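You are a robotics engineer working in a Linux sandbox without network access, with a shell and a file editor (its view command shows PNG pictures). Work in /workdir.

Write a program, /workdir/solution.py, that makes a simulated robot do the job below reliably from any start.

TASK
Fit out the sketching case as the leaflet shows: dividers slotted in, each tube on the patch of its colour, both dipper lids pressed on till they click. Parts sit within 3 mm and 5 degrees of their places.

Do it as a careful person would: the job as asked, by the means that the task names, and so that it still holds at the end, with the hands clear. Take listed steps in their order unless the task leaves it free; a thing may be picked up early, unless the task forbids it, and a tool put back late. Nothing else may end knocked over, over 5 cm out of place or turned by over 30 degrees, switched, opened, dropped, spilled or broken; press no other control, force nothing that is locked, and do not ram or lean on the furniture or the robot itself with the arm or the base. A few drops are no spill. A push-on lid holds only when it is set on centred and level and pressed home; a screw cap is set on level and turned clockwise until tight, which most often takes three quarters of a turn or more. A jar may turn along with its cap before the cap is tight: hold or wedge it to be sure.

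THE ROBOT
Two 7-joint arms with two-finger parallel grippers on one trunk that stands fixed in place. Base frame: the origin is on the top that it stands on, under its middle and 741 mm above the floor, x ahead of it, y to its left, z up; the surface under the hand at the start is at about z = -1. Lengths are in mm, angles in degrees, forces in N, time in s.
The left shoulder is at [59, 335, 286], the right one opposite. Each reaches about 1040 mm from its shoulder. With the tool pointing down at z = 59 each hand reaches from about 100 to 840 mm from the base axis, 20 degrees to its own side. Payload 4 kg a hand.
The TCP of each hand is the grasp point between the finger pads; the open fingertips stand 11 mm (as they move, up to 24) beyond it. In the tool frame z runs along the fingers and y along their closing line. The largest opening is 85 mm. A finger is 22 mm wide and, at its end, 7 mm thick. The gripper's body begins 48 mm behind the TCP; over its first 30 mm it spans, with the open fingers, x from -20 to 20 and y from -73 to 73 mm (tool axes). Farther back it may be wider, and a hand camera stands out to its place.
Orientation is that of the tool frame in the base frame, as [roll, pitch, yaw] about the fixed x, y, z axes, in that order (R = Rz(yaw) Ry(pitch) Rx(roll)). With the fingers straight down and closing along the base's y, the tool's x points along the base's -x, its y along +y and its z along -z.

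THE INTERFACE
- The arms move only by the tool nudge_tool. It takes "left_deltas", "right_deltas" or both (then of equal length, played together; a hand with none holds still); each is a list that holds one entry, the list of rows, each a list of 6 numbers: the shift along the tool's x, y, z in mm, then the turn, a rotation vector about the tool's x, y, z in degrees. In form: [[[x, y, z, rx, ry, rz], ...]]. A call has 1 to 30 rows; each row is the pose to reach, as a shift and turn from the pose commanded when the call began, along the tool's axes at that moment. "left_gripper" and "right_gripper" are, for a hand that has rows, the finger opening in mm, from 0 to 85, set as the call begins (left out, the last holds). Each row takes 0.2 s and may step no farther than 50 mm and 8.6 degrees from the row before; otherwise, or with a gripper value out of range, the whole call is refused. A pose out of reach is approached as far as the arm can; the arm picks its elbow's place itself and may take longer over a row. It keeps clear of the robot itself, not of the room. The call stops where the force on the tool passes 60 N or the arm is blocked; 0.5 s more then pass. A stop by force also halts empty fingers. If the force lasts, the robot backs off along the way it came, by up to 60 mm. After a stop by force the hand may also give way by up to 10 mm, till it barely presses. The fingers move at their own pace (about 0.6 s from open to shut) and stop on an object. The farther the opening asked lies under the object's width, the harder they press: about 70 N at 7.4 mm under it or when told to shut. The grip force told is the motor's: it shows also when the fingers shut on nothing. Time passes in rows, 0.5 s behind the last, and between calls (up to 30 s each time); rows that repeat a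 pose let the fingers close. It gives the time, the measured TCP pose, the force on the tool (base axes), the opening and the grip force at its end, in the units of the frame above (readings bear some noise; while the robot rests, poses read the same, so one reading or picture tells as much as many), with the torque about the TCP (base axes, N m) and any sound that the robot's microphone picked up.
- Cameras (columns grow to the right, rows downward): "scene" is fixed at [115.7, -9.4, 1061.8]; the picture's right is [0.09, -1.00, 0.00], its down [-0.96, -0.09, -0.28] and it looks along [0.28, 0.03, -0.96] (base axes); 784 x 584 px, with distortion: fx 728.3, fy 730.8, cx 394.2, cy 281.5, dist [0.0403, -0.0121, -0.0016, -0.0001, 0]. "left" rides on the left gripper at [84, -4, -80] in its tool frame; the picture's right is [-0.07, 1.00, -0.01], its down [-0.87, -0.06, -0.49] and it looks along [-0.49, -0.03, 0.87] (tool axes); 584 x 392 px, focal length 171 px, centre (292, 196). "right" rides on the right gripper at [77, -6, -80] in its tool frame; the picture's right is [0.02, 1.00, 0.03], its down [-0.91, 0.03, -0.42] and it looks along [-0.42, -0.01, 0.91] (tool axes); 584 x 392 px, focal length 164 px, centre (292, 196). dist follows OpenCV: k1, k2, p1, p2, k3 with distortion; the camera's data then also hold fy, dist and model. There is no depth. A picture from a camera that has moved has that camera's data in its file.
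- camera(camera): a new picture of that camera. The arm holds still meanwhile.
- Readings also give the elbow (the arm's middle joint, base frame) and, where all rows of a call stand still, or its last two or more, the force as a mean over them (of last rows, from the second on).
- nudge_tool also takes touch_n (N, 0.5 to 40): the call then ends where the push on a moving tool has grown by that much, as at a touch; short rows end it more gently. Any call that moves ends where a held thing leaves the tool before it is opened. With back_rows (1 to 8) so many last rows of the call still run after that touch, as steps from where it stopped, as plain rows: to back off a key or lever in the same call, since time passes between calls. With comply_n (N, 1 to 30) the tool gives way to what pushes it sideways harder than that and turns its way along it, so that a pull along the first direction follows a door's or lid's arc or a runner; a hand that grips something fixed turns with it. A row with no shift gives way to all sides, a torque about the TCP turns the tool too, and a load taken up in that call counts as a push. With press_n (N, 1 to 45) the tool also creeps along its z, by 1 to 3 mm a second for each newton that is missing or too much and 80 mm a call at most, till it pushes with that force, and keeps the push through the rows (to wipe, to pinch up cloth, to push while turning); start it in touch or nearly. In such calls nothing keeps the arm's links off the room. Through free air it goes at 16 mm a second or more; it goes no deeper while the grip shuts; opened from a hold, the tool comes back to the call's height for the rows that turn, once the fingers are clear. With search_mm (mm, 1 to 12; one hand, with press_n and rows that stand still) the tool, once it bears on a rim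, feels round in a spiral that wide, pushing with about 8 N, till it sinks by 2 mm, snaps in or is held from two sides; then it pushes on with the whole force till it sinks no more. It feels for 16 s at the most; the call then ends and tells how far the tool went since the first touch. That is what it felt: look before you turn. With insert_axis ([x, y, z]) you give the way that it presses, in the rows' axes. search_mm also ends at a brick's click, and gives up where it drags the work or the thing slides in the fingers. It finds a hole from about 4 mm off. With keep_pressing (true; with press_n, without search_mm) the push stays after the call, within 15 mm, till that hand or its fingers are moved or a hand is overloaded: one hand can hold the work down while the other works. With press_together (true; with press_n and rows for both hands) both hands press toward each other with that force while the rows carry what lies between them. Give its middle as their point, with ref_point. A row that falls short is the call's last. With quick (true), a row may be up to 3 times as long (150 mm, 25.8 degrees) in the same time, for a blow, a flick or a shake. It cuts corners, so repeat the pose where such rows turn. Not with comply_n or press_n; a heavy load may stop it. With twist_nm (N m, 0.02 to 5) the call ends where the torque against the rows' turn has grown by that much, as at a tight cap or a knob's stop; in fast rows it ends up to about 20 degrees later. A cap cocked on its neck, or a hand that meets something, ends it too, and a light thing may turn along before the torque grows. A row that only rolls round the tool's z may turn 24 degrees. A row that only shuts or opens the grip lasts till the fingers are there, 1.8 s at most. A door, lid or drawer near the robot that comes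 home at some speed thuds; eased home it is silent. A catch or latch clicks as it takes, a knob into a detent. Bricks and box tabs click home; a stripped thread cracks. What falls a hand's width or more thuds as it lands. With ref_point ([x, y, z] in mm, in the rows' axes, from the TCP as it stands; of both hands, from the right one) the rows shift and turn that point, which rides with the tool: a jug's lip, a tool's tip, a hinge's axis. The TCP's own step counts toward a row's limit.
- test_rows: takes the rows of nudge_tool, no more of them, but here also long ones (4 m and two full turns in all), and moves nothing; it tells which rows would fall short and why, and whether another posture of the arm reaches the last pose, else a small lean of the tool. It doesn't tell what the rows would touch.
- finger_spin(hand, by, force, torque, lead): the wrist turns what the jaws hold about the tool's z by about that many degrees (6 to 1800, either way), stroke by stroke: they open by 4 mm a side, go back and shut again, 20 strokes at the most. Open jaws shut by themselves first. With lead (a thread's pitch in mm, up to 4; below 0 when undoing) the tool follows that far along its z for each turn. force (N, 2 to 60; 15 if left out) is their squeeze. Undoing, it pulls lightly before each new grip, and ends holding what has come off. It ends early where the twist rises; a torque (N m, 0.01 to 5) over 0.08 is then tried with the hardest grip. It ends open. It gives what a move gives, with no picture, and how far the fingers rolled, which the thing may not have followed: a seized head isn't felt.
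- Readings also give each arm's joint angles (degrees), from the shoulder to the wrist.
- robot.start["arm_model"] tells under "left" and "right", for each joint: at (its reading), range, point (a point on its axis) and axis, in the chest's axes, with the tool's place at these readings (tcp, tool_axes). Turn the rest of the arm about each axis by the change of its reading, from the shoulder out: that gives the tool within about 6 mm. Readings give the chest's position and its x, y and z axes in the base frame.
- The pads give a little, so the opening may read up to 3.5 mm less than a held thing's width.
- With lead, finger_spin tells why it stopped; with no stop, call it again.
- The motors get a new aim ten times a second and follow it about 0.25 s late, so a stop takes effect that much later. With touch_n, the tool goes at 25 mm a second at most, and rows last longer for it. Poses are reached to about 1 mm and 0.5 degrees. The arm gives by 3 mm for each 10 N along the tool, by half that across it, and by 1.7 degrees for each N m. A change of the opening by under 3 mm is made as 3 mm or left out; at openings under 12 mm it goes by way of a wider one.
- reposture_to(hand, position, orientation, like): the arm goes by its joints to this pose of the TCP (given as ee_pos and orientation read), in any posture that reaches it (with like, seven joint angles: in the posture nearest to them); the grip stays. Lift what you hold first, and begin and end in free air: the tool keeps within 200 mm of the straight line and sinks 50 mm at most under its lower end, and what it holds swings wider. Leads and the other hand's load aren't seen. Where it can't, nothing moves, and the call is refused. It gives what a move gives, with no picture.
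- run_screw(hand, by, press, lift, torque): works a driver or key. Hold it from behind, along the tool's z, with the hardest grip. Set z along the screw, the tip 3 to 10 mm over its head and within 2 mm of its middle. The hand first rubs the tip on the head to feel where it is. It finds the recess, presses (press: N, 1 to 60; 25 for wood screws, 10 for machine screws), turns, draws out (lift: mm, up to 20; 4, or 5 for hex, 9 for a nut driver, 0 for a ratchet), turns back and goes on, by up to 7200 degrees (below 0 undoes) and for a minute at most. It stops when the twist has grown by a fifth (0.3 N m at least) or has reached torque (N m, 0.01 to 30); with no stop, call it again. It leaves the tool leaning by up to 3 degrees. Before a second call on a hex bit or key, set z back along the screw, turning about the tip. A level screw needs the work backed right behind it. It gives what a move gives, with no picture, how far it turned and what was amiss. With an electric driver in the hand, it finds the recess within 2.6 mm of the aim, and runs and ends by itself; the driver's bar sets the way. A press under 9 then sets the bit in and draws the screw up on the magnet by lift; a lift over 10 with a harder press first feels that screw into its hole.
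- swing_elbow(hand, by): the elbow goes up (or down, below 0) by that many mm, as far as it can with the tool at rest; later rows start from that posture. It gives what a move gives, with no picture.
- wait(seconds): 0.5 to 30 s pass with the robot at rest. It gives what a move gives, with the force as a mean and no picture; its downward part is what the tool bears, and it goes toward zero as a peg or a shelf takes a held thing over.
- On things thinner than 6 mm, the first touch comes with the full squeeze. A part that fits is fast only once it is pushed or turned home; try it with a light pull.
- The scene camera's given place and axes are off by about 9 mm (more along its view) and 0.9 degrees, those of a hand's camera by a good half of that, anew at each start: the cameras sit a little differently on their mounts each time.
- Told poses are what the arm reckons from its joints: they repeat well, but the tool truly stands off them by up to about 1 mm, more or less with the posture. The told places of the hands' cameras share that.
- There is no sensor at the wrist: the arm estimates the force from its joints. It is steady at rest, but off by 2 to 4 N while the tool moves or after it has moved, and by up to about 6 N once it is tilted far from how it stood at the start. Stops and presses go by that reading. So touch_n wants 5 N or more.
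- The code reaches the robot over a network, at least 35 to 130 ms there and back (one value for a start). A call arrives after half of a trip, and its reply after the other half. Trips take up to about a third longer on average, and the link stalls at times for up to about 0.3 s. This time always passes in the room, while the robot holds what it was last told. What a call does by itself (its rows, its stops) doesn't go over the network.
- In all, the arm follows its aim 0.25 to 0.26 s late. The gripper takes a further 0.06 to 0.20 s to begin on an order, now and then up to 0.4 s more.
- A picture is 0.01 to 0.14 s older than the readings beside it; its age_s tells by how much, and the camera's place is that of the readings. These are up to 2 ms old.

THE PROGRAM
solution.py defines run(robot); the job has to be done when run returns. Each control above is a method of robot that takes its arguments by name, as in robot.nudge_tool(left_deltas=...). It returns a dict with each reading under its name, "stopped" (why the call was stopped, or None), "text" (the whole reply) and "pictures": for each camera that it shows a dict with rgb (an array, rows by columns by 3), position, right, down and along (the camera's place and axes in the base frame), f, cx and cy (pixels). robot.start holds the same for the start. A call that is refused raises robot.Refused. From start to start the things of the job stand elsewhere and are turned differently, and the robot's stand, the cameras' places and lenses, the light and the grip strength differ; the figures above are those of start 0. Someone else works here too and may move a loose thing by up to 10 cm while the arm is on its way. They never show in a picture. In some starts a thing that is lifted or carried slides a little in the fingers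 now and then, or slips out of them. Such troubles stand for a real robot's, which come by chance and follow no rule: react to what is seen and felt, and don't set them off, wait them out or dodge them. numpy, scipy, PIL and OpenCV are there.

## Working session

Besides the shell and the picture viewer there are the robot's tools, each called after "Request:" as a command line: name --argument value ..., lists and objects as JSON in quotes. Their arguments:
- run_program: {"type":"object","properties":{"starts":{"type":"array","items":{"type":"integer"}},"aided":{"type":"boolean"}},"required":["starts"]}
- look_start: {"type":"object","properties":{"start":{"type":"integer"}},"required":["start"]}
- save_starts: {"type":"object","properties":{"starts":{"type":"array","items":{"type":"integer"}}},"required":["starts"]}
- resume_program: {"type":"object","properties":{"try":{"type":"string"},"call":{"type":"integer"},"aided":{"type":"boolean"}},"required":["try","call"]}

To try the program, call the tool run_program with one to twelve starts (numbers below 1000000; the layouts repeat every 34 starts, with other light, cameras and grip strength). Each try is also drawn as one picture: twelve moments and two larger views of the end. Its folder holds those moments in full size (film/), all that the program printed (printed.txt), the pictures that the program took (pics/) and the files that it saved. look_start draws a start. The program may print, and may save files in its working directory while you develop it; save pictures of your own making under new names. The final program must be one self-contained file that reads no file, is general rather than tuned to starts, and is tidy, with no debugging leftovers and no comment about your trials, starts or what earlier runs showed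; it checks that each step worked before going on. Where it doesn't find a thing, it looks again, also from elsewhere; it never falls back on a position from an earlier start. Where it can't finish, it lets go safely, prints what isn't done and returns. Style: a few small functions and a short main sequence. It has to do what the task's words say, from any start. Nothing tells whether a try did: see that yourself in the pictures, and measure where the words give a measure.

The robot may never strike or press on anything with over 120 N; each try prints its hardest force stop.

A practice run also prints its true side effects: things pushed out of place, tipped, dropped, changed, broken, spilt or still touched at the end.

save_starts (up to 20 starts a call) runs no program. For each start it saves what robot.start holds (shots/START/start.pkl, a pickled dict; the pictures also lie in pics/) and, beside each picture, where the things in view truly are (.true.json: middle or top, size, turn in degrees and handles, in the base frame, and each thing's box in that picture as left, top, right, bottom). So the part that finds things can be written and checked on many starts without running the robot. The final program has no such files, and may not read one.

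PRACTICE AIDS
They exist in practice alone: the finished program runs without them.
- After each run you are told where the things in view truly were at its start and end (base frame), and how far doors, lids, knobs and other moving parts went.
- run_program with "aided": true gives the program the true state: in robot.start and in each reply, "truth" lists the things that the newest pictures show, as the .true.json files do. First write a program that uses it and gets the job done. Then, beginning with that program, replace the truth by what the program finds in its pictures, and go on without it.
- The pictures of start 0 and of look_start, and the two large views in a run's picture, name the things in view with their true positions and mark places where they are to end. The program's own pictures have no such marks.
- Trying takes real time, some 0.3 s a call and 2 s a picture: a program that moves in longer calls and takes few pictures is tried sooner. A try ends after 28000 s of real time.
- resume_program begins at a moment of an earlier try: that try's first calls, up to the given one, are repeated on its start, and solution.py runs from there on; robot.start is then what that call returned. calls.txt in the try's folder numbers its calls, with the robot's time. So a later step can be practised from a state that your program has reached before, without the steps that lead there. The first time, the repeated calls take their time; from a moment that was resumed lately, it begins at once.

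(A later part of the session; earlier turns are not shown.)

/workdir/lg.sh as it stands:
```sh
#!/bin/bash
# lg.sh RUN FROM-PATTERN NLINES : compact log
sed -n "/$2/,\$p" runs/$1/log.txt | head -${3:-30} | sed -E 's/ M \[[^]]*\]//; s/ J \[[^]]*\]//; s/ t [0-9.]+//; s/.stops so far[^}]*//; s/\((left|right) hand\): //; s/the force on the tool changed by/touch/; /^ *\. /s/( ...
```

```bash
cd /workdir && cat src/h_handling.py; cat t59.py; cat t15.py; cat lib.py
```

```text
# ---------------------------------------------------------------- taking a part and setting it down

def side_views(arm, point, hover):
    """Pictures of a point from both sides of a hovering pose."""
    views, upright = [], shift(*point[:2], hover[2, 3] + 10) @ pointing_down(heading(hover[:, 0]))
    for side in sorted((-65, 65), key=lambda y: norm(moved(hover, [0, y, 0]) - arm.pose[:3, 3])):
        steps = [shift(*upright[:3, :3] @ [-back, side, 0]) for back in (40, 0, -50)]
        if any(arm.visit(step @ pose) for pose in (upright, shift(z=25) @ hover, shift(z=70) @ hover) for step in steps):
            views.append(arm.picture())
    return views or arm.look(point, 200, heading(hover[:, 0]) + 90, -30)


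def choose(bench, seat):
    """A loose part for the seat, the arm that takes it best, and how; one that may lie on others comes first."""
    def rank(part):
        return not part.fallen, norm(part.position - bench.case.position) - 20 * part.position[2] * seat.kind.round
    parts = [part for part in bench.loose if part.shape is seat.kind]
    for part in sorted(parts, key=rank):
        best, bound = None, 150
        for arm in bench.arms_for(part.position):
            bench.park(arm.partner)
            plan = plan_grasp(bench, arm, part, seat, bound)
            if plan:
                log('plan', arm.name, plan.cost, plan.opening, 'tilt', tilt(plan.tool))  #D
                best, bound = (part, arm, plan), plan.cost - 12
        if best:
            return best
    for part in parts:
        bench.doubt(part)
    raise Trouble('neither hand can take it' if parts else 'it is nowhere to be seen')


def look_closely(bench, arm, part, hover):
    """Hover over a loose part and see how it lies."""
    views = side_views(arm, part.position, hover)
    arm.travel(hover, 2)
    views.append(arm.picture())
    bench.doubt(part)
    others = bench.around(part.position)
    seen = identify(part.shape, part.pose, views, others, bench.ground_under(part.position))
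    last = fit(part.shape, seen.pose, views[-1:], [.5] * 6, (1.5,), others)
    log('seen', told(seen, bench.board), 'moved', difference(part.pose, seen.pose), STATE['both'], 'last', last.outlined, len(views))  #D
    if seen.support < SEEN_WELL or last.outlined < .5 * seen.outlined:
        raise Trouble('it is no longer there')
    bench.note(seen, part.fallen)
    return seen


def feel_which_way_up(bench, arm, part):
    """Tell the hollow side of a lid or a dipper from its closed one by touch."""
    upright = part.pose @ turn(x=180 * (part.pose[2, 2] < 0))
    tool = min((upright @ spin @ part.shape.pressing for spin in part.shape.symmetries), key=lambda pose: effort(arm.pose, pose))
    arm.grip(0)
    if arm.visit(shift(z=50) @ tool):
        arm.feel(tool @ shift(z=7), touch_n=5)
        hollow = difference(tool, arm.pose)[2] > 4
        part.pose = upright @ turn(x=180 * (hollow == (part.shape.name == 'lid')))
        log('felt', part.shape.name, difference(tool, arm.pose)[2])  #D
        arm.move(shift(z=50) @ tool, speed=100)


def close_on(arm, tool, grasp):
    """Go in from the hovering pose and shut the fingers on a part; for a shallow grip, feel for what it lies on."""
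    hold, kind, further = grasp.hold, grasp.hold.shape, 3 * grasp.shallow
    arm.move(tool @ shift(z=-35))
    arm.feel(tool @ shift(z=further), touch_n=7)
    if norm(arm.pose[:3, 3] - tool[:3, 3]) > 3 + further / 2:
        raise Trouble('the fingers met something')
    arm.grip(hold.width - kind.squeeze)
    if arm.squeeze < 10 and kind.name != 'sponge' and not arm.stopped:
        arm.grip(hold.width - 8)
    log('gripped', hold.shape.name, arm.opening - hold.width, arm.squeeze)  #D
    if arm.stopped or arm.opening > hold.width + 4:
        arm.grip(max(arm.opening, hold.width) + LET_GO)
        raise Trouble('the fingers shut on something else')
    off_aim = nudged(np.eye(4), difference(tool, arm.pose) * [1, 0, 1, 0, 1, 0])
    arm.held = Hold(kind, inverse(off_aim) @ hold.pose, hold.width)


def work_free(bench, arm):
    """If the gripped part is wedged askew in a stand, tip up its other end and turn it straight."""
    part, slots = Thing(arm.held.shape, arm.pose @ arm.held.pose), moved(bench.board, bench.scale * STAND_SLOTS)
    slot, skew = slots[part.distance(slots).argmin()], wrap(2 * (heading(part.pose[:, 0]) - heading(bench.board[:, 0]))) / 2
    if part.distance(slot[None]) < 6 and 4.5 < abs(skew) < 12:
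        tipped = shift(z=2.5) @ about(slot, 9 * unit(np.cross(part.position - slot, UP))) @ arm.pose
        arm.feel(tipped, speed=5)
        arm.feel(about(slot, -skew * UP) @ tipped, speed=5)


def lift_off(bench, arm):
    """Lift the gripped part clear, or let it go if it sticks to something. Tells whether it came up."""
    start, load = arm.pose, arm.force[2]
    top = max(above(bench, start, arm.held, carrying_height(arm.held)), start, key=lambda pose: pose[2, 3])
    for pose, speed in ((shift(z=15) @ start, 30), (top, 100)):
        arm.move(pose, speed=speed)
        if arm.force[2] < load - 10:
            arm.feel(start, speed=30)
            let_go(bench, arm)
            return False
    return True


def pick(bench, seat):
    """Take up a part for the seat; gives the arm that holds it."""
    known, arm, plan = choose(bench, seat)
    arm.grip(plan.opening)
    part = look_closely(bench, arm, known, hover_pose(bench, plan.tool))
    if part.fallen and seat.kind.name in ('lid', 'dipper') and abs(part.pose[2, 2]) > .97:
        feel_which_way_up(bench, arm, part)
    plan = plan_grasp(bench, arm, part, seat)
    if not plan:
        raise Trouble('it lies otherwise than it did')
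    if abs(plan.opening - arm.opening) > 2:
        arm.grip(plan.opening)
    if norm(difference(arm.pose, hover_pose(bench, plan.tool))) > 8:
        arm.travel(hover_pose(bench, plan.tool), 2)
    bench.lose(part)
    bench.failed_grasps.append(plan.tool)
    close_on(arm, plan.tool, plan.grasp)
    work_free(bench, arm)
    if not lift_off(bench, arm):
        bench.note(part, part.fallen)
        raise Trouble('it is stuck')
    check_hold(bench, arm, arm.picture())
    bench.failed_grasps.clear()
    return arm


def refit_held(arm, views, others=(), sideways=.5):
    """The held part as it shows in the views, should it have slid between the pads."""
    kind, closing = arm.held.shape, abs(arm.held.pose[1, :3])
    leeway = kind.fixable * np.maximum(sideways, np.r_[6 * (1 - closing ** 2), 10 * closing])
    slides = box([-6, 0, 6], [0, 5], np.array([-400, 0, 400]) / kind.half[0])
    starts = [arm.pose @ shift(x, 0, z) @ about(15 * UP, [0, pitch, 0]) @ arm.held.pose for x, z, pitch in slides]
    return best_of(fit(kind, start, views, leeway, (6, 4, 3, 2, 1.5), others) for start in starts)


def second_opinion(bench, arm, own_view):
    """Let the other hand's camera see from the side how the held part sits."""
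    other, point = arm.partner, moved(arm.pose, arm.held.position)
    closing = arm.pose[:3, 1] * np.sign(arm.pose[1, 1] * arm.side)
    views = [view for azimuth in heading(closing) + np.array([-30, 30])
             for view in other.look(point, 250, azimuth, -55) or other.look(point, 330, azimuth, -45)]
    offset = np.eye(4)  # between the two arms' reckonings
    if views and bench.over_case(point):
        case = fit(bench.case.shape, bench.case.pose, views, [1, 1, .7, .05, .05, .2], (2, 1.5), [arm.hand(), *bench.placed()])
        offset = bench.case.pose @ inverse(case.pose)
    for view in views:
        view.told, view.blockers = offset @ view.told, (*view.blockers, arm.hand())
    bench.park(other)
    seen = refit_held(arm, [own_view, *views])
    log('SECOND', [v.number for v in views], difference(arm.pose @ arm.held.pose, seen.pose), seen.outlined)  #D
    true_hold(arm, seen.pose)  #D
    return seen


def as_gripped(arm, view):
    """The held part as it shows near its known pose, or None if it seems to have slid."""
    kind, pose = arm.held.shape, arm.pose @ arm.held.pose
    seen, slid = fit(kind, pose, [view], kind.fixable * [1, .5, .7, .5, 1, .5], (3, 2, 1.5)), refit_held(arm, [view])
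    log('hold', difference(pose, seen.pose), seen.outlined, 'slid', difference(pose, slid.pose), slid.outlined, 'w', arm.opening - arm.held.width, arm.squeeze)  #D
    true_hold(arm, pose)  #D
    if not (slid.support > .6 * SEEN_WELL if kind.name == 'sponge' else arm.squeeze > 1.5 and arm.opening > 2):
        arm.held = None
        raise Trouble('it is not in the fingers')
    return seen if seen.outlined > (.87 if kind.family == 'divider' else .7) * slid.outlined else None


def check_hold(bench, arm, view, in_doubt=False):
    """See that the part is still in the fingers and how it sits there; if in doubt, against another background."""
    seen = as_gripped(arm, view)
    if seen is None and arm.visit(shift(z=60) @ arm.pose):
        view = arm.picture()
        seen = as_gripped(arm, view)
    if seen is None or in_doubt:
        seen = second_opinion(bench, arm, view)
    arm.held.pose = inverse(arm.pose) @ seen.pose


def hand_over(bench, giver, seat):
    """Pass the held part to the other hand, which takes it the right way up."""
    taker, (grasp, relative, pose) = giver.partner, plan_hand_over(bench, giver, seat)
    giver.travel(pose)
    taker.grip(grasp.hold.width + 16)
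    hover = giver.pose @ relative @ shift(z=-HOVER)
    views = [taker.picture() for side in (-50, 50) if taker.visit(hover @ shift(-20, side, -30), 2)]
    taker.travel(hover, 2)
    part = refit_held(giver, [*views, taker.picture()], [giver.hand()], sideways=3)
    log('HANDOVER', len(views), difference(giver.pose @ giver.held.pose, part.pose), part.support)  #D
    giving = part.pose @ inverse(giver.held.pose) if part.support > SEEN_WELL else giver.pose
    close_on(taker, giving @ relative, grasp)
    giver.held = None
    giver.grip(giver.opening + 16)
    giver.move(giver.pose @ shift(z=-70), speed=60)
    bench.park(giver)
    check_hold(bench, taker, taker.picture())
    return taker


def aim(bench, arm, target):
    """The tool pose from which to let the part go, from one picture of both the part and the case."""
    view = arm.picture()
    bench.follow_case([view], [Thing(arm.held.shape, arm.pose @ arm.held.pose)])
    check_hold(bench, arm, view)
    tool = release_pose(bench, target, arm.held)
    if drop(bench, target, tool, arm.held) > REGRASP:
        raise Trouble('it needs a better grip')
    return tool


def lower(arm, goal):
    """Lower the part; where it lands on an edge, sway it under a light push. Tells whether it went down."""
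    arm.feel(goal, touch_n=6)
    for sway in (0, 1, 2):
        if arm.pose[2, 3] < goal[2, 3] + 2.5:
            break
        log('sway', sway, difference(goal, arm.pose))  #D
        arm.bear(8)
        steps = sway * np.array([[0, 1], [0, -1], [1, 0], [-1, 0], [0, 0]])
        arm.feel(*(arm.pose @ shift(*step) for step in steps), speed=6)
        arm.bear(-8)
        arm.feel(shift(z=goal[2, 3] - arm.pose[2, 3]) @ arm.pose, speed=10, touch_n=6)
    return arm.pose[2, 3] < goal[2, 3] + 3.5


def hook_on(arm, goal):
    """Bring a lid in tilted, so that its low edge catches the neck and centres it. Tells whether it went down."""
    rim, axis = moved(goal @ arm.held.pose, -arm.held.shape.half * UP), goal[:3, 1]
    first, *rest = (shift(*(aside * np.cross(axis, UP) + height * UP)) @ about(rim, lean * axis) @ goal
                    for aside, height, lean in ((2, 11.5, 10), (2, 7.5, 10), (-2, 5.6, 10), (-2, 3.8, 0), (0, 3.4, 0)))
    arm.move(first)
    arm.feel(*rest, speed=6)
    arm.feel(goal, speed=10, touch_n=6)
    log('sway', 9, difference(goal, arm.pose))  #D
    return arm.pose[2, 3] < goal[2, 3] + 3.8


def let_go(bench, arm):
    """Open the fingers as wide as there is room, and lift the hand clear. Gives the part as it was left."""
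    part, width = Thing(arm.held.shape, arm.pose @ arm.held.pose), max(arm.held.width, arm.opening)
    things, arm.held = [bench.ground, *bench.around(arm.pose[:3, 3])], None
    arm.grip(width + next((extra for extra in (16, 12, 8, 5, 4) if finger_room(things, arm.pose, width + extra) > .5), LET_GO))
    bench.rise(arm)
    return part


def carry(bench, arm, seat):
    """Bring the held part over its seat; gives the pose in the case that it is to have."""
    target = way_in(bench, arm, seat.on_base(), arm.held, arm.pose)[1]
    if target is None:
        raise Trouble('it needs a better grip')
    goal = above(bench, release_pose(bench, target, arm.held), arm.held, carrying_height(arm.held))
    stops = [shift(*(place - goal[:3, 3])[:2]) @ goal for place in waypoints(bench, arm, seat)]
    sabotage(bench, arm, [*stops, goal])  #D
    for stop in stops:
        arm.visit(stop)
    arm.travel(goal)
    return target


def place(bench, arm, seat):
    """Set the held part into its seat."""
    for _ in range(3):
        target = carry(bench, arm, seat)
        arm.move(above(bench, aim(bench, arm, target), arm.held, WALL_TOP * bench.scale + 7))
        goal = aim(bench, arm, target)
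        if norm((goal - arm.pose)[:2, 3]) > 1.5:
            arm.move(above(bench, goal, arm.held, WALL_TOP * bench.scale + 7))
        if hook_on(arm, goal) if seat.base else lower(arm, goal):
            log('down', seat.kind.name, difference(bench.case.pose @ target, arm.pose @ arm.held.pose), 'short', arm.pose[2, 3] - goal[2, 3])  #D
            let_go(bench, arm)
            return
        arm.move(above(bench, arm.pose, arm.held, 50), speed=60)
        check_hold(bench, arm, arm.picture(), in_doubt=True)
    raise Trouble('it does not go down into its seat')


def put_aside(bench, arm):
    """Set the held part down on a free place, or else straight below."""
    tool = spare_place(bench, arm)
    if tool is None or not arm.visit(above(bench, tool, arm.held, carrying_height(arm.held))):
        tool = above(bench, arm.pose, arm.held, TABLE)
    arm.feel(tool, touch_n=6)
    part = let_go(bench, arm)
    part.set_aside = True
    bench.note(part)
    bench.lose(part)


from lib import *
b=armed(replay('029_start83'));l,r=b.arms;print(b.scale,b.board[:3,3],heading(b.board[:,0]))
import re
J=[np.array(re.search(r' J \[(.*?)\]',x)[1].split(),float) for x in open('runs/029_start83/log.txt') if re.match(r' *\. 76[24] ',x)]
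for j in J:
    links,hand=l.balls(j);print((l.room.distance(links[:,:3])-links[:,3]).round(),l.chain(j)[1][[1,3]].round())
from lib import *
from multiprocessing import Pool
def one(r):
    b=replay(r);armed(moment(b,min(b.S['moments'])));line=[];t=time.time()
    for seat in b.seats:
        try:
            for a in sorted(b.arms,key=lambda a:a.pose[2,3]): b.park(a)
            part,arm,(cost,g,tool,op)=choose(b,seat)
            arm.opening=op;h=hover_pose(b,tool);n=len(side_views(arm,part.position,h));arm.travel(h,2);b.loose.remove(part)
            arm.held=g.hold;arm.move(above(b,tool,g.hold,55));T=way_in(b,arm,seat,g.hold,tool)[1];st=T is None
            if st: arm.travel(above(b,spare_place(b,arm),g.hold,50))
            else: carry(b,arm,seat)
            arm.held=None
            if cost>25 or st or n==0 or arm is not b.arms_for(part.position)[0]: line.append('%s%s%d%s%s t%d'%(seat.kind.name[:3],arm.name[0].upper(),cost,'*'*(2-n),'S'*st,tilt(tool)))
        except Trouble as e:
            line.append(seat.kind.name+':'+str(e))
            for a in b.arms: a.held=None
        seat.found=seat.pose
    print(r,*line,'%.0fs'%(time.time()-t),len(b.hist),sep='  ',flush=True)
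def latest():
    R={}
    for f in sorted(glob.glob('/workdir/runs/*/state.pkl')):
        r=f.split('/')[-2]
        if r>'016' and r.split('start')[1].isdigit(): R[int(r.split('start')[1])%34]=r
    return R
if __name__=='__main__':
    R=latest();Pool(2).map(one,[R[int(a)] for a in sys.argv[1:] or sorted(R)],1)
import os;os.environ["OPENBLAS_NUM_THREADS"]="1"
import pickle,glob,sys,time
from mont import mont
for f in sorted(glob.glob('/workdir/src/[a-z]_*.py')): exec(compile(open(f).read(),f,'exec'))
np.set_printoptions(suppress=True,precision=2,linewidth=200)
def data(s):
    f=sorted(glob.glob(f'/workdir/runs/0[01]*_start{s}/views.pkl'))[-1]
    D=pickle.load(open(f,'rb'));D['lens']={h:Lens() for h in ('left','right')};D['V']=[]
    for v in D['views']:
        T=shift(*v['p']);T[:3,:3]=v['R'];w=View(v,D['lens'][v['hand']],Thing(gripper(round(v['w'])),T));w.tag=v['tag'];w.hand=v['hand'];D['V'].append(w)
    return D
STARTS=[0,1,2,3,4,5,6,7,8,9,10,11,12,13,19,24]
def draw(view,things,s=2,crop=None,reach=1.5,others=(),size=None):
    pts=[]
    for t in things:
        o=Outline(t,view,reach,others)
        pts+=[(p,(0,255,0) if st>.5 and abs(off)<.7 else (0,0,255)) for p,off,st in zip(o.pixels,o.offset,o.strength)]
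    x0,y0,x1,y1=0,0,584,300
    if crop:
        c=view.project(things[0].position);x0,y0=int(c[0]-crop),int(c[1]-crop);x1,y1=x0+2*crop,y0+2*crop
    M=np.float32([[s,0,s*(.5-x0)-.5],[0,s,s*(.5-y0)-.5]])
    im=cv2.warpAffine((view.rgb*view.lens.balance).clip(0,255).astype(np.uint8)[:,:,::-1],M,(int(s*(x1-x0)),int(s*(y1-y0))),flags=cv2.INTER_CUBIC)
    for p,c in pts:
        q=np.round(M@[*p,1]).astype(int);cv2.circle(im,tuple(int(a) for a in q),1 if s>2.5 else 0,c,-1)
    return im
def plane(v,T,ra,rb,res,tick=10,gain=1.):
    A=np.arange(*ra,res);B=np.arange(*rb,res);AA,BB=np.meshgrid(A,B)
    P=moved(T,np.stack([AA,BB,0*AA],-1))
    vs=v if isinstance(v,list) else [v]
    im=np.mean([w.colours(w.project(P)) for w in vs],0)
    im=(im*gain).clip(0,255).astype(np.uint8)[:,:,::-1].copy()
    if not tick: return im
    for t in range(int(np.ceil(ra[0]/tick))*tick,int(ra[1]),tick):
        u=int(round((t-ra[0])/res));cv2.putText(im,str(t),(u-10,12),0,.35,(0,255,255))
        for t2 in range(int(np.ceil(rb[0]/tick))*tick,int(rb[1]),tick): cv2.circle(im,(u,int(round((t2-rb[0])/res))),1,(255,255,0),-1)
    for t in range(int(np.ceil(rb[0]/tick))*tick,int(rb[1]),tick):
        u=int(round((t-rb[0])/res));cv2.putText(im,str(t),(2,u+4),0,.35,(0,255,255))
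    return im
def caldata(s,f='cal2.pkl'):
    D=data(s);cal=pickle.load(open('/workdir/'+f,'rb'));D['case']={};D['sc']={}
    for h in ('left','right'):
        T,sc,m,w=cal[s,h];D['lens'][h].mount=m;D['lens'][h].balance=np.float32(np.array([185,180,170])/w);D['case'][h]=T;D['sc'][h]=sc
    D['rack'],D['loose']=('left','right') if abs(D['yaw'])<90 else ('right','left')
    return D
def dimrows(make,dims,scale,shape):
    """displacement (n,3,k) of the shape's samples per unit of each dim"""
    base=make(**dims);W=[]
    J=np.zeros((len(shape.points),3,len(dims)))
    dS=[[ (np.array(b[1],float)-np.array(a[1],float))/.01*scale for a,b in zip(base,make(**{**dims,k:dims[k]+.01}))] for k in dims]
    for i,(o,p,d) in enumerate(zip(shape.owner,shape.points,shape.along)):
        C=shape.hulls[o].points;t=(C-p)@d;on=norm(C-p-t[:,None]*d)<1e-4
        a=np.flatnonzero(on&(t<0))[0];b=np.flatnonzero(on&(t>0))[0];f=-t[a]/(t[b]-t[a])
        J[i]=np.array([s[o][a]*(1-f)+s[o][b]*f for s in dS]).T
    return J
def fitdims(make,dims,jobs,reaches,sig=2.,cal=False,fixed=()):
    """jobs: dicts with pose, scale, views, leeway, others"""
    d0=np.array(list(dims.values()),float);dims=dict(dims);K=len(dims)
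    sg=np.array([1e-4 if k in fixed else sig for k in dims])
    for reach in reaches:
        H=np.diag(1/sg**2);g=-(np.array(list(dims.values()))-d0)/sg**2;back=[];per=[]
        for j in jobs:
            sh=Shape(make(**dims),j['scale']);th=Thing(sh,j['pose']);J=dimrows(make,dims,j['scale'],sh);j['thing']=th
            O=[Outline(th,v,reach,j.get('others',())) for v in j['views']]
            A=np.vstack([np.c_[sensitivity(th.pose,o.points,o.gradients()),-sensitivity(o.view.pose,o.points,o.gradients()),(o.gradients()*(o.points-th.position)).sum(1)] for o in O])[:,:13 if cal else 6]
            B=np.vstack([np.einsum('nj,njk->nk',o.gradients()@th.pose[:3,:3],J[o.index]) for o in O])
            r=np.concatenate([o.offset for o in O]);w=np.concatenate([o.length*o.strength*(.3+.7*o.match)/(1+(o.offset/max(.3,reach/5))**2) for o in O])
            N=inverse((A.T*w)@A+np.diag(1/np.square(j['leeway'])));AB=(A.T*w)@B;Ar=(A.T*w)@r
            Hj=(B.T*w)@B-AB.T@N@AB;gj=(B.T*w)@r-AB.T@N@Ar;H+=Hj;g+=gj;back.append((N,AB,Ar));per.append(np.linalg.solve(Hj+np.diag(1/sg**2),gj));j['mad']=np.median(abs(r[w>.1]))
        dd=np.linalg.solve(H,g);dims={k:v+x for (k,v),x in zip(dims.items(),dd)}
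        for j,(N,AB,Ar) in zip(jobs,back):
            st=N@(Ar-AB@dd);j['pose']=nudged(j['pose'],st)
            if cal: L=j['views'][0].lens;L.mount=nudged(L.mount,st[6:]);j['scale']*=1+st[12]
    print(' '.join('%s=%.2f(%.2f)'%(k,v,s) for (k,v),s in zip(dims.items(),np.std(per,0))))
    return dims
def aimed(v,p,half,px=300):
    """the view re-aimed at a point, upright"""
    d=unit(p-v.pose[:3,3]);r=unit(np.cross(d,UP));T=shift(*p);T[:3,:3]=np.transpose([r,np.cross(d,r),d])
    return plane(v,T,(-half,half),(-half,half),2*half/px,0,1.15)
def truths(s):
    import json
    out=[]
    for s2 in (s%34,s%34+34):
        for f in glob.glob(f'/workdir/shots/{s2}/pics/*.true.json'):
            d=json.load(open(f));d=d if isinstance(d,list) else d['things']
            for t in d:
                if not any(t['name']==u['name'] and norm(np.subtract(t['centre'],u['centre']))<15 for u in out) and 'centre' in t: out.append(t)
    return out
def named(name,T): return [t for t in T if all(w in t['name'] for w in name.split()) and (name!='dipper' or 'lid' not in t['name'])]
def log(*a): pass
class Fake:
    class Refused(Exception): pass
    def __init__(s,n): s.start=pickle.load(open(f'/workdir/shots/{n}/start.pkl','rb'));s.start.setdefault('stopped',None);s.start.setdefault('text','')
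def fake_moves(hist):
    def rep(self,pose,joints): hist.append((self.name[0],int(abs(joints-self.joints).max())));self.pose,self.joints=pose,joints;return True
    def mv(self,*poses,**k): self.pose=poses[-1];q=self.solve(self.pose,self.joints);self.joints=q if q is not None else self.joints
    Arm.reposture=rep;Arm.move=mv;Arm.picture=lambda self: self.joints
def replay(r):
    """views of a run by call number, and a bench for it"""
    import json
    d=glob.glob(f'/workdir/runs/{r}')[0];S=pickle.load(open(d+'/state.pkl','rb'));L={};V={}
    for h,(m,w) in S['lens'].items(): L[h]=Lens();L[h].mount,L[h].balance=m,w
    class Lazy(dict):
        def __missing__(s,n):
            i,e=next((i,e) for i,e in enumerate(S['seen']) if e['n']==n);f=sorted(glob.glob(d+'/pics/*.png'),key=lambda f:int(f.split('/')[-1].split('_')[0]))[3+i][:-4];p=json.load(open(f+'.json'));p['rgb']=cv2.imread(f+'.png')[:,:,::-1]
            v=s[n]=View(p,L[e['hand']],*([Thing(gripper(round(e['w'])),e['tool'])] if 'w' in e else []));v.number=n;v.hand=e['hand'];return v
    b=Bench.__new__(Bench);b.scale=sc=S['scale'];b.board=S['board'];b.case=Thing(Shape(empty_case(),sc),S['case']);b.ground=Thing(Shape(GROUND,sc),b.board);b.stands=Thing(Shape(stands(),sc),b.board);b.seats=leaflet(sc);b.loose=[]
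    b.K={x.kind.name:x.kind for x in b.seats};b.V=Lazy();b.N=[e['n'] for e in S['seen']];b.S=S
    return b
def moment(b,call):
    M=b.S['moments'][max(c for c in b.S['moments'] if c<=call)];b.case.pose=M['case'];b.loose=[Thing(b.K[n],p) for n,p in M['loose']];b.lost={b.K[n]:Thing(b.K[n],p) for n,p in M.get('lost',{}).items()}
    for s,f in zip(b.seats,M['found']): s.found=f
    return b
def armed(b):
    """fake arms for a replayed bench"""
    b.hist=[];fake_moves(b.hist);f=Fake(0);f.start['arm_model']=b.S['model'];f.start['chest position']=b.S['chest'];b.arms=l,r=Arm(f,'left'),Arm(f,'right');l.partner,r.partner=r,l
    b.set_board(b.board);b.rack_arm,b.open_arm=(l,r) if b.board[0,0]>0 else (r,l);b.failed_grasps=[];b.overviews=[]
    def g(self,o): self.opening=o
    Arm.grip=g
    return b
```

```bash
cd /workdir && ./lg.sh 029_start83 " \. 757 " 30 220; python3 t59.py; ls runs/029_start83 runs/029_start83/film; grep -n -i "blocked" runs/*/log.txt | cut -c1-220 | tail -20
```

```text
 . 757 picture
seen brush [-124.9 307.5 8.6] yaw 89.9 tilt [ -1.1 -20. ] support 0.55 moved [-0.04 -0.32 0.18 0. 0.12 -0.01] [0.35 0.55] last 0.52 3
 . 758 l [-101.6 307.9 58.1] az -90.0 [-0.9 25. ] F [ 0.6 -0.3 1.3] w 25.6 0.1  
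 . 759 l [-117.0 307.5 26.7] az -90.0 [-0.9 25. ] F [ 0.7 -0.9 2.1] w 25.6 0.0  
 . 760 l [-116.7 308.2 27.1] az -89.9 [-1.0 25. ] F [ 1.1 -2. 1.6] w 10.0 23.7  
gripped brush 0.63 23.7
 . 761 l [-116.4 308.3 41.2] az -89.9 [-1.0 24.9 ] F [ 2.3 -0.7 -1.1] w 10.0 23.2  
 . 762 l [-116.2 308.3 110.2] az -89.9 [-1.0 24.9 ] F [ 0.8 -0.3 -1.9] w 10.0 23.4  
 . 763 picture
hold [-0.55 -0.04 -0.02 -0. -0.04 0.08] 0.54 slid [-0.68 -0.08 -2.63 -0. -2.08 0.11] 0.58 w 0.63 23.4
truehold brush [0.32 0.37 0.29] tilt 1 24.92
 . 764 l [-77.0 251.9 97.8] az -49.0 [-15.1 16.7] F [1.4 0.3 2. ] w 10.0 23.5 stopped the arm was blocked (upper arm on something outside); the commanded pose is now the measured one {'the left upper arm leant on somethi
TROUBLE brush stopped the arm was blocked (upper arm on something outside); the commanded pose is now the measured one
 . 765 picture
hold [-0.41 0.21 0.1 0. -0.13 -0.02] 0.48 slid [-0.72 0.08 -1.17 0. -3.64 -0.09] 0.5 w 0.63 23.5
truehold brush [-0.36 0.62 -0.47] tilt 2 22.6
 . 766 l [ 0.5 -239.2 110.5] az -179.8 [0.2 0.3] F [0.7 0.4 0.5] w 10.0 22.9  
 . 767 l [ 2.5 -238.6 21.1] az 179.7 [-0. -0.1] F [-0.6 0. 2. ] w 10.0 23.4  
 . 768 l [ 2.4 -238.6 21.1] az 179.7 [-0. -0.1] F [-0.7 -0.1 2.1] w 25.6 0.0  
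 . 769 l [ 2.8 -238.6 85.1] az 179.7 [-0. -0.1] F [ 1.2 0.7 -0.5] w 25.6 0.1  
==== retry call 769 cpu 203.77 MB 325
 . 770 l [ -0.3 314.8 339.6] az 0.0 [-0.1 -0.2] F [1. 0. 0.8] w 25.6 0.1  
 . 771 picture
 . 772 picture
changes [181.]
 . 773 r [ -0.3 -499.5 339.7] az -0.1 [-0. -0.2] F [-1.5 -0.9 -1.9] w 85.2 0.0  
 . 774 r [ -65.0 -346.0 101.2] az 77.4 [0.0 0.1 ] F [-0.6 -1.1 -1.9] w 85.2 0.0  
 . 775 picture
 . 776 r [ -63.8 -226.5 100.9] az 77.4 [0.0 0.1 ] F [ 0. -0.9 -3.3] w 85.2 0.1  
 . 777 picture
1.0373181797789373 [362.32   7.6    8.23] 0.38613330280276204
[35. 36. 37. 38. 36. 28. 45. 53. 59. 65. 66.] [[ 60. 336. 286.]
 [224. 338. 673.]]
[30. 29. 27. 25. 21. 10. 25. 33. 38. 42. 42.] [[ 59. 335. 286.]
 [229. 356. 671.]]
runs/029_start83:
calls.txt
film
film.png
log.txt
pics
printed.txt
solution.py
state.pkl

runs/029_start83/film:
00_0s.png
01_52s.png
02_94s.png
03_179s.png
04_249s.png
05_352s.png
06_492s.png
07_679s.png
08_932s.png
09_1087s.png
10_1282s.png
11_1469s.png
runs/009_start0/log.txt:27:left go [439.7 110.  122. ] err [-1.8 -4.2 -1.6] [ 1.5  0.8 -1.4] F [-1.1 -0.5  1.6] J [ -7.7  52.3 -69.  100.5  52.9  68.7  30.3] stopped in row 4 (left hand): the arm was blocked (upper arm o
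runs/010_start13/log.txt:28:left go [310.  315.7 380. ] err [10.7 -6.6 -6.5] [0.2 0.  0.1] F [ 1.3 -1.  -0.6] J [ 33.7  -8.6  24.3 101.5   3.8  86.4 -12.1] stopped in row 5 (left hand): the arm was blocked (upper arm on 
runs/010_start5/log.txt:30:left go [310.  333.7 380. ] err [ 9.2 -6.5 -7.5] [ 0.2  0.2 -0.1] F [ 0.2 -0.2  1.4] J [ 37.4  -9.6  30.2 101.9   5.   86.7 -13.7] stopped in row 5 (left hand): the arm was blocked (upper arm o
runs/010_start9/log.txt:28:left go [310.  302.6 380. ] err [ 7.  -4.7 -6.7] [ 0.3  0.3 -0. ] F [-0.3 -1.9  0.7] J [ 32.5  -8.4  21.3 101.5   3.2  86.8 -13.7] stopped in row 6 (left hand): the arm was blocked (upper arm o
runs/019_start1/log.txt:965: . 652 r t 1186.9 [ -21.24 -275.99 107.2 ] az 179.33 [60.94 38.44] F [-3.8 2.9 6.4] M [-0.89 -0.68 -0.26] w 54.7 0.0 J [ -1 70 19 67 -51 114 -174] stopped in row 3 (right hand): the arm was bl
runs/019_start15/log.txt:905: . 579 l t 1163.3 [ 14.01 -18.13 465.65] az -79.81 [-29.32 -20.52] F [-0.2 0.4 -0.4] M [-0.08 -0.09 -0.02] w 42.8 0.1 J [95 -8 46 92 2 58 27] stopped (left hand): the arm was blocked (upper a
runs/019_start15/log.txt:906:TROUBLE blue tube stopped (left hand): the arm was blocked (upper arm on something outside); the commanded pose is now the measured one
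runs/019_start15/log.txt:907: . 580 l t 1164.5 [ 8.93 -14.39 471.35] az -80.01 [-28.04 -20.54] F [-1.2 1.9 0.9] M [-0.29 -0.14 -0.08] w 42.8 0.0 J [94 -8 44 90 3 61 25] stopped in row 4 (left hand): the arm was blocked (
runs/019_start15/log.txt:1460: . 897 l t 1865.5 [ 21.67 4.82 458.25] az -74.11 [-26.81 -20.88] F [ 1. 3.6 -1.8] M [-0.57 -0.02 -0.31] w 42.8 0.0 J [84 -7 38 92 0 60 26] stopped (left hand): the arm was blocked; the comma
runs/019_start15/log.txt:1461:TROUBLE blue tube stopped (left hand): the arm was blocked; the commanded pose is now the measured one
runs/019_start15/log.txt:1462: . 898 l t 1866.7 [ 17. 8.75 464.55] az -74.21 [-25.71 -20.79] F [ 0.1 3.6 -2.5] M [-0.68 -0.09 -0.23] w 42.8 0.1 J [83 -7 36 90 2 62 24] stopped in row 3 (left hand): the arm was blocked (u
runs/022_start5/log.txt:525: . 347 l t 744.9 [ 5.08 114.27 158.14] az 140.73 [-66.44 53.08] F [ 1.1 -2. 0.1] M [-0.06 -0.04 -0.27] w 19.9 0.1 J [ -10 64 0 86 -49 106 -104] stopped (left hand): the arm was blocked (upper 
runs/022_start5/log.txt:526:TROUBLE short divider stopped (left hand): the arm was blocked (upper arm on something outside); the commanded pose is now the measured one
runs/025_start0/log.txt:225: . 136 l t 274.9 [74.25 71.8 87.32] az -79.38 [-0.88 -1.28] F [ -0.7 -10.8 -14.4] M [-1.06 -0.2 3.54] w 32.9 66.9 J [36 37 6 95 -6 47 58] stopped (left hand): the arm was blocked; the commande
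runs/025_start0/log.txt:226:TROUBLE short divider stopped (left hand): the arm was blocked; the commanded pose is now the measured one
runs/029_start83/log.txt:1149: . 764 l t 1220.1 [-77.03 251.92 97.87] az -49.09 [-15.16 16.77] F [1.4 0.3 2. ] M [ 0.07 0.16 -0.1 ] w 10.0 23.5 J [ -7 24 -6 129 -18 46 64] stopped (left hand): the arm was blocked (upper 
runs/029_start83/log.txt:1150:TROUBLE brush stopped (left hand): the arm was blocked (upper arm on something outside); the commanded pose is now the measured one
```

```bash
cd /workdir && sed -n 1140,1151p runs/029_start83/log.txt | cut -c1-600; sed -n 760,770p runs/029_start83/calls.txt | cut -c1-500; grep -n "leant" runs/*/log.txt | cut -c1-60,230-520 | tail; sed -n 525p runs/022_start5/log.txt; cat src/b_zdebug.py src/z_debug.py
```

```text
 . 758 l t 1209.7 [-101.65 307.99 58.17] az -90.09 [-0.99 25. ] F [ 0.6 -0.3 1.3] M [ 0.11 -0.03 0.02] w 25.6 0.1 J [ 0 32 -2 128 -1 45 89]  
 . 759 l t 1211.8 [-117.05 307.59 26.77] az -90.09 [-0.99 25. ] F [ 0.7 -0.9 2.1] M [ 0.04 -0.05 -0.22] w 25.6 0.0 J [ 0 37 -2 132 -1 36 89]  
 . 760 l t 1212.8 [-116.75 308.29 27.17] az -89.99 [-1.04 25. ] F [ 1.1 -2. 1.6] M [ 0.13 0.01 -0.14] w 10.0 23.7 J [ 0 37 -2 132 -1 36 89]  
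gripped brush 0.63 23.7
 . 761 l t 1214.1 [-116.45 308.39 41.27] az -89.99 [-1.04 24.9 ] F [ 2.3 -0.7 -1.1] M [-0.01 0.33 -0.35] w 10.0 23.2 J [ 0 34 -2 131 -1 39 89]  
 . 762 l t 1215.7 [-116.25 308.39 110.27] az -89.99 [-1.04 24.9 ] F [ 0.8 -0.3 -1.9] M [ 0.12 0.33 -0.15] w 10.0 23.4 J [ -1 23 -4 128 -1 54 88]  
 . 763 picture
hold [-0.55 -0.04 -0.02 -0. -0.04 0.08] 0.54 slid [-0.68 -0.08 -2.63 -0. -2.08 0.11] 0.58 w 0.63 23.4
truehold brush [0.32 0.37 0.29] tilt 1 24.92
 . 764 l t 1220.1 [-77.03 251.92 97.87] az -49.09 [-15.16 16.77] F [1.4 0.3 2. ] M [ 0.07 0.16 -0.1 ] w 10.0 23.5 J [ -7 24 -6 129 -18 46 64] stopped (left hand): the arm was blocked (upper arm on something outside); the commanded pose is now the measured one {'the left upper arm leant on something, up to 63 N': ''}
TROUBLE brush stopped (left hand): the arm was blocked (upper arm on something outside); the commanded pose is now the measured one
 . 765 picture
760 1212.8 s nudge_tool
761 1214.1 s nudge_tool
762 1215.7 s nudge_tool
763 1215.7 s camera
764 1220.1 s reposture_to
765 1220.1 s camera
766 1225.2 s reposture_to
767 1229.5 s nudge_tool
768 1230.7 s nudge_tool
769 1232.2 s nudge_tool
770 1239.0 s reposture_to
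runs/019_start15/log.txt:907: . 580 l t 1164.5 [ 8.93 -14.39 on something outside); the commanded pose is now the measured one {'the left upper arm leant on something, up to 67 N': '', 'hardest press of base, trunk or arm so far': '66 N', 'stops so far': 2}
runs/019_start15/log.txt:909: . 581 l t 1171.2 [ 0.18 324.98rdest press of base, trunk or arm so far': '66 N', 'stops so far': 2}
runs/019_start15/log.txt:1458: . 896 l t 1863.3 [ 8.53 -28.5'hardest press of base, trunk or arm so far': '66 N', 'stops so far': 2}
runs/019_start15/log.txt:1460: . 897 l t 1865.5 [ 21.67 4.82 is now the measured one {'the left upper arm leant on something, up to 56 N': '', 'hardest press of base, trunk or arm so far': '66 N', 'stops so far': 3}
runs/019_start15/log.txt:1462: . 898 l t 1866.7 [ 17. 8.75 4on something outside); the commanded pose is now the measured one {'the left upper arm leant on something, up to 86 N': '', 'hardest press of base, trunk or arm so far': '84 N', 'stops so far': 4}
runs/019_start15/log.txt:1465: . 899 l t 1872.8 [ -0.02 325.rdest press of base, trunk or arm so far': '84 N', 'stops so far': 4}
runs/022_start5/log.txt:525: . 347 l t 744.9 [ 5.08 114.27 1mething outside); the commanded pose is now the measured one {'the left upper arm leant on something, up to 60 N': '', 'hardest press of base, trunk or arm so far': '54 N', 'stops so far': 1}
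runs/022_start5/log.txt:1698: . 1256 l t 2764.4 [-122.17 326, 'hardest press of base, trunk or arm so far': '54 N', 'stops so far': 1}
runs/022_start5/log.txt:1889: . 1426 l t 3134.2 [-122.08 326, 'hardest press of base, trunk or arm so far': '54 N', 'stops so far': 1}
runs/029_start83/log.txt:1149: . 764 l t 1220.1 [-77.03 251.mething outside); the commanded pose is now the measured one {'the left upper arm leant on something, up to 63 N': ''}
 . 347 l t 744.9 [ 5.08 114.27 158.14] az 140.73 [-66.44 53.08] F [ 1.1 -2. 0.1] M [-0.06 -0.04 -0.27] w 19.9 0.1 J [ -10 64 0 86 -49 106 -104] stopped (left hand): the arm was blocked (upper arm on something outside); the commanded pose is now the measured one {'the left upper arm leant on something, up to 60 N': '', 'hardest press of base, trunk or arm so far': '54 N', 'stops so far': 1}
import pickle, time, re  #D
np.set_printoptions(suppress=True, precision=2, linewidth=250)  #D
LOG, SEEN, STATE = [], [], {}  #D
def log(*a):  #D
    if not LOG: LOG.append(open('log.txt', 'w'))  #D
    print(*[re.sub(r' +', ' ', str(np.round(x, 2) if isinstance(x, (float, np.floating)) else x)) for x in a], file=LOG[0], flush=True)  #D
def trace(arm, reply):  #D
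    STATE['reply'] = reply  #D
    if reply['t'] > 0: STATE['calls'] = STATE.get('calls', 0) + 1  #D
    known = ('left', 'right', 'chest', 'text', 'pictures', 'stopped', 'truth', 'arm_model', 'stops so', 'hardest')  #D
    extra = {k: v for k, v in reply.items() if k != 't' and not k.startswith(known)}  #D
    at = arm.pose if arm.room is None else inverse(arm.room.pose) @ arm.pose  #D
    log('   .', STATE.get('calls'), arm.name[0], 't', reply['t'], at[:3, 3], 'az', heading(at[:, 0]), swing(-UP, at[:3, 2])[:2], 'F', arm.force, 'M', arm.torque, 'w', arm.opening, arm.squeeze, 'J', arm.joints.round().astype(int), (arm.stopped or '').split('as much as')[0], extra or '')  #D
def record(arm, view, reply):  #D
    STATE['truth'] = reply.get('truth', [])  #D
    STATE['calls'] = view.number = STATE.get('calls', 0) + 1  #D
    if not arm: SEEN.append(dict(n=view.number, hand='scene', held=None, truth=[]))  #D
    else: SEEN.append(dict(n=view.number, hand=arm.name, tool=arm.pose, w=arm.opening, truth=STATE['truth'], held=arm.held and (arm.held.shape.name, arm.held.pose)))  #D
    log('   . %d' % view.number, 'picture' if arm else 'scene')  #D
    save()  #D
def told(part, frame):  #D
    p = inverse(frame) @ part.pose  #D
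    s = '%s %s yaw %.1f tilt %s support %.2f' % (part.shape.name, p[:3, 3].round(1), heading(p[:, 0]), swing(UP, p[:3, 2])[:2].round(1), part.support)  #D
    return s  #D
def dump(bench, name):  #D
    log('====', name, 'call', STATE['calls'], 'cpu', time.process_time(), 'MB', __import__('resource').getrusage(0).ru_maxrss // 1024)  #D
    STATE['bench'] = bench  #D
    STATE.setdefault('moments', {})[STATE['calls']] = dict(case=bench.case.pose, loose=[(p.shape.name, p.pose) for p in bench.loose], found=[s.found for s in bench.seats], lost={k.name: p.pose for k, p in bench.lost.items()})  #D
    save()  #D
def save():  #D
    bench = STATE.get('bench')  #D
    if bench: start = bench.arms[0].robot.start  #D
    if bench: pickle.dump(dict(seen=SEEN, moments=STATE['moments'], model=start['arm_model'], chest=start['chest position'], scale=bench.scale, board=bench.board, case=bench.case.pose, lens={a.name: (a.lens.mount, a.lens.balance) for a in bench.arms}), open('state.pkl', 'wb'))  #D
def true_one(kind, pose):  #D
    near = [t for t in STATE['truth'] if all(w in t['name'] for w in kind.name.split()) and 'centre' in t]  #D
    return min(near, key=lambda t: norm(t['centre'] - pose[:3, 3]), default=None)  #D
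def true_hold(arm, pose):  #D
    t = true_one(arm.held.shape, pose)  #D
    if t: log('truehold', arm.held.shape.name, (t['centre'] - pose[:3, 3]) @ arm.pose[:3, :3], 'tilt', t.get('tilt'), norm(swing(pose[:3, 2], UP)))  #D
def true_seat(bench, seat):  #D
    pose = bench.case.pose @ seat.pose; t = true_one(seat.kind, pose)  #D
    if t: log('trueseat', seat.kind.name, (t['centre'] - pose[:3, 3]) @ pose[:3, :3], 'yaw', (t.get('yaw', 0) - heading(pose[:, 0]) + 45) % 90 - 45, 'tilt', t.get('tilt'))  #D
def true_miss(part):  #D
    t = true_one(part.shape, part.pose)  #D
    return t and 'true %s tilt %s' % ((t['centre'] - part.position).round(), t.get('tilt'))  #D
def sabotage(bench, arm, stops): pass  #D
def guarded(f):  #D
    def g(robot):  #D
        try: f(robot)  #D
        except Exception as e:  #D
            import traceback; log(traceback.format_exc()); print('CRASH', repr(e))  #D
    return g  #D
run = guarded(run)  #D
```

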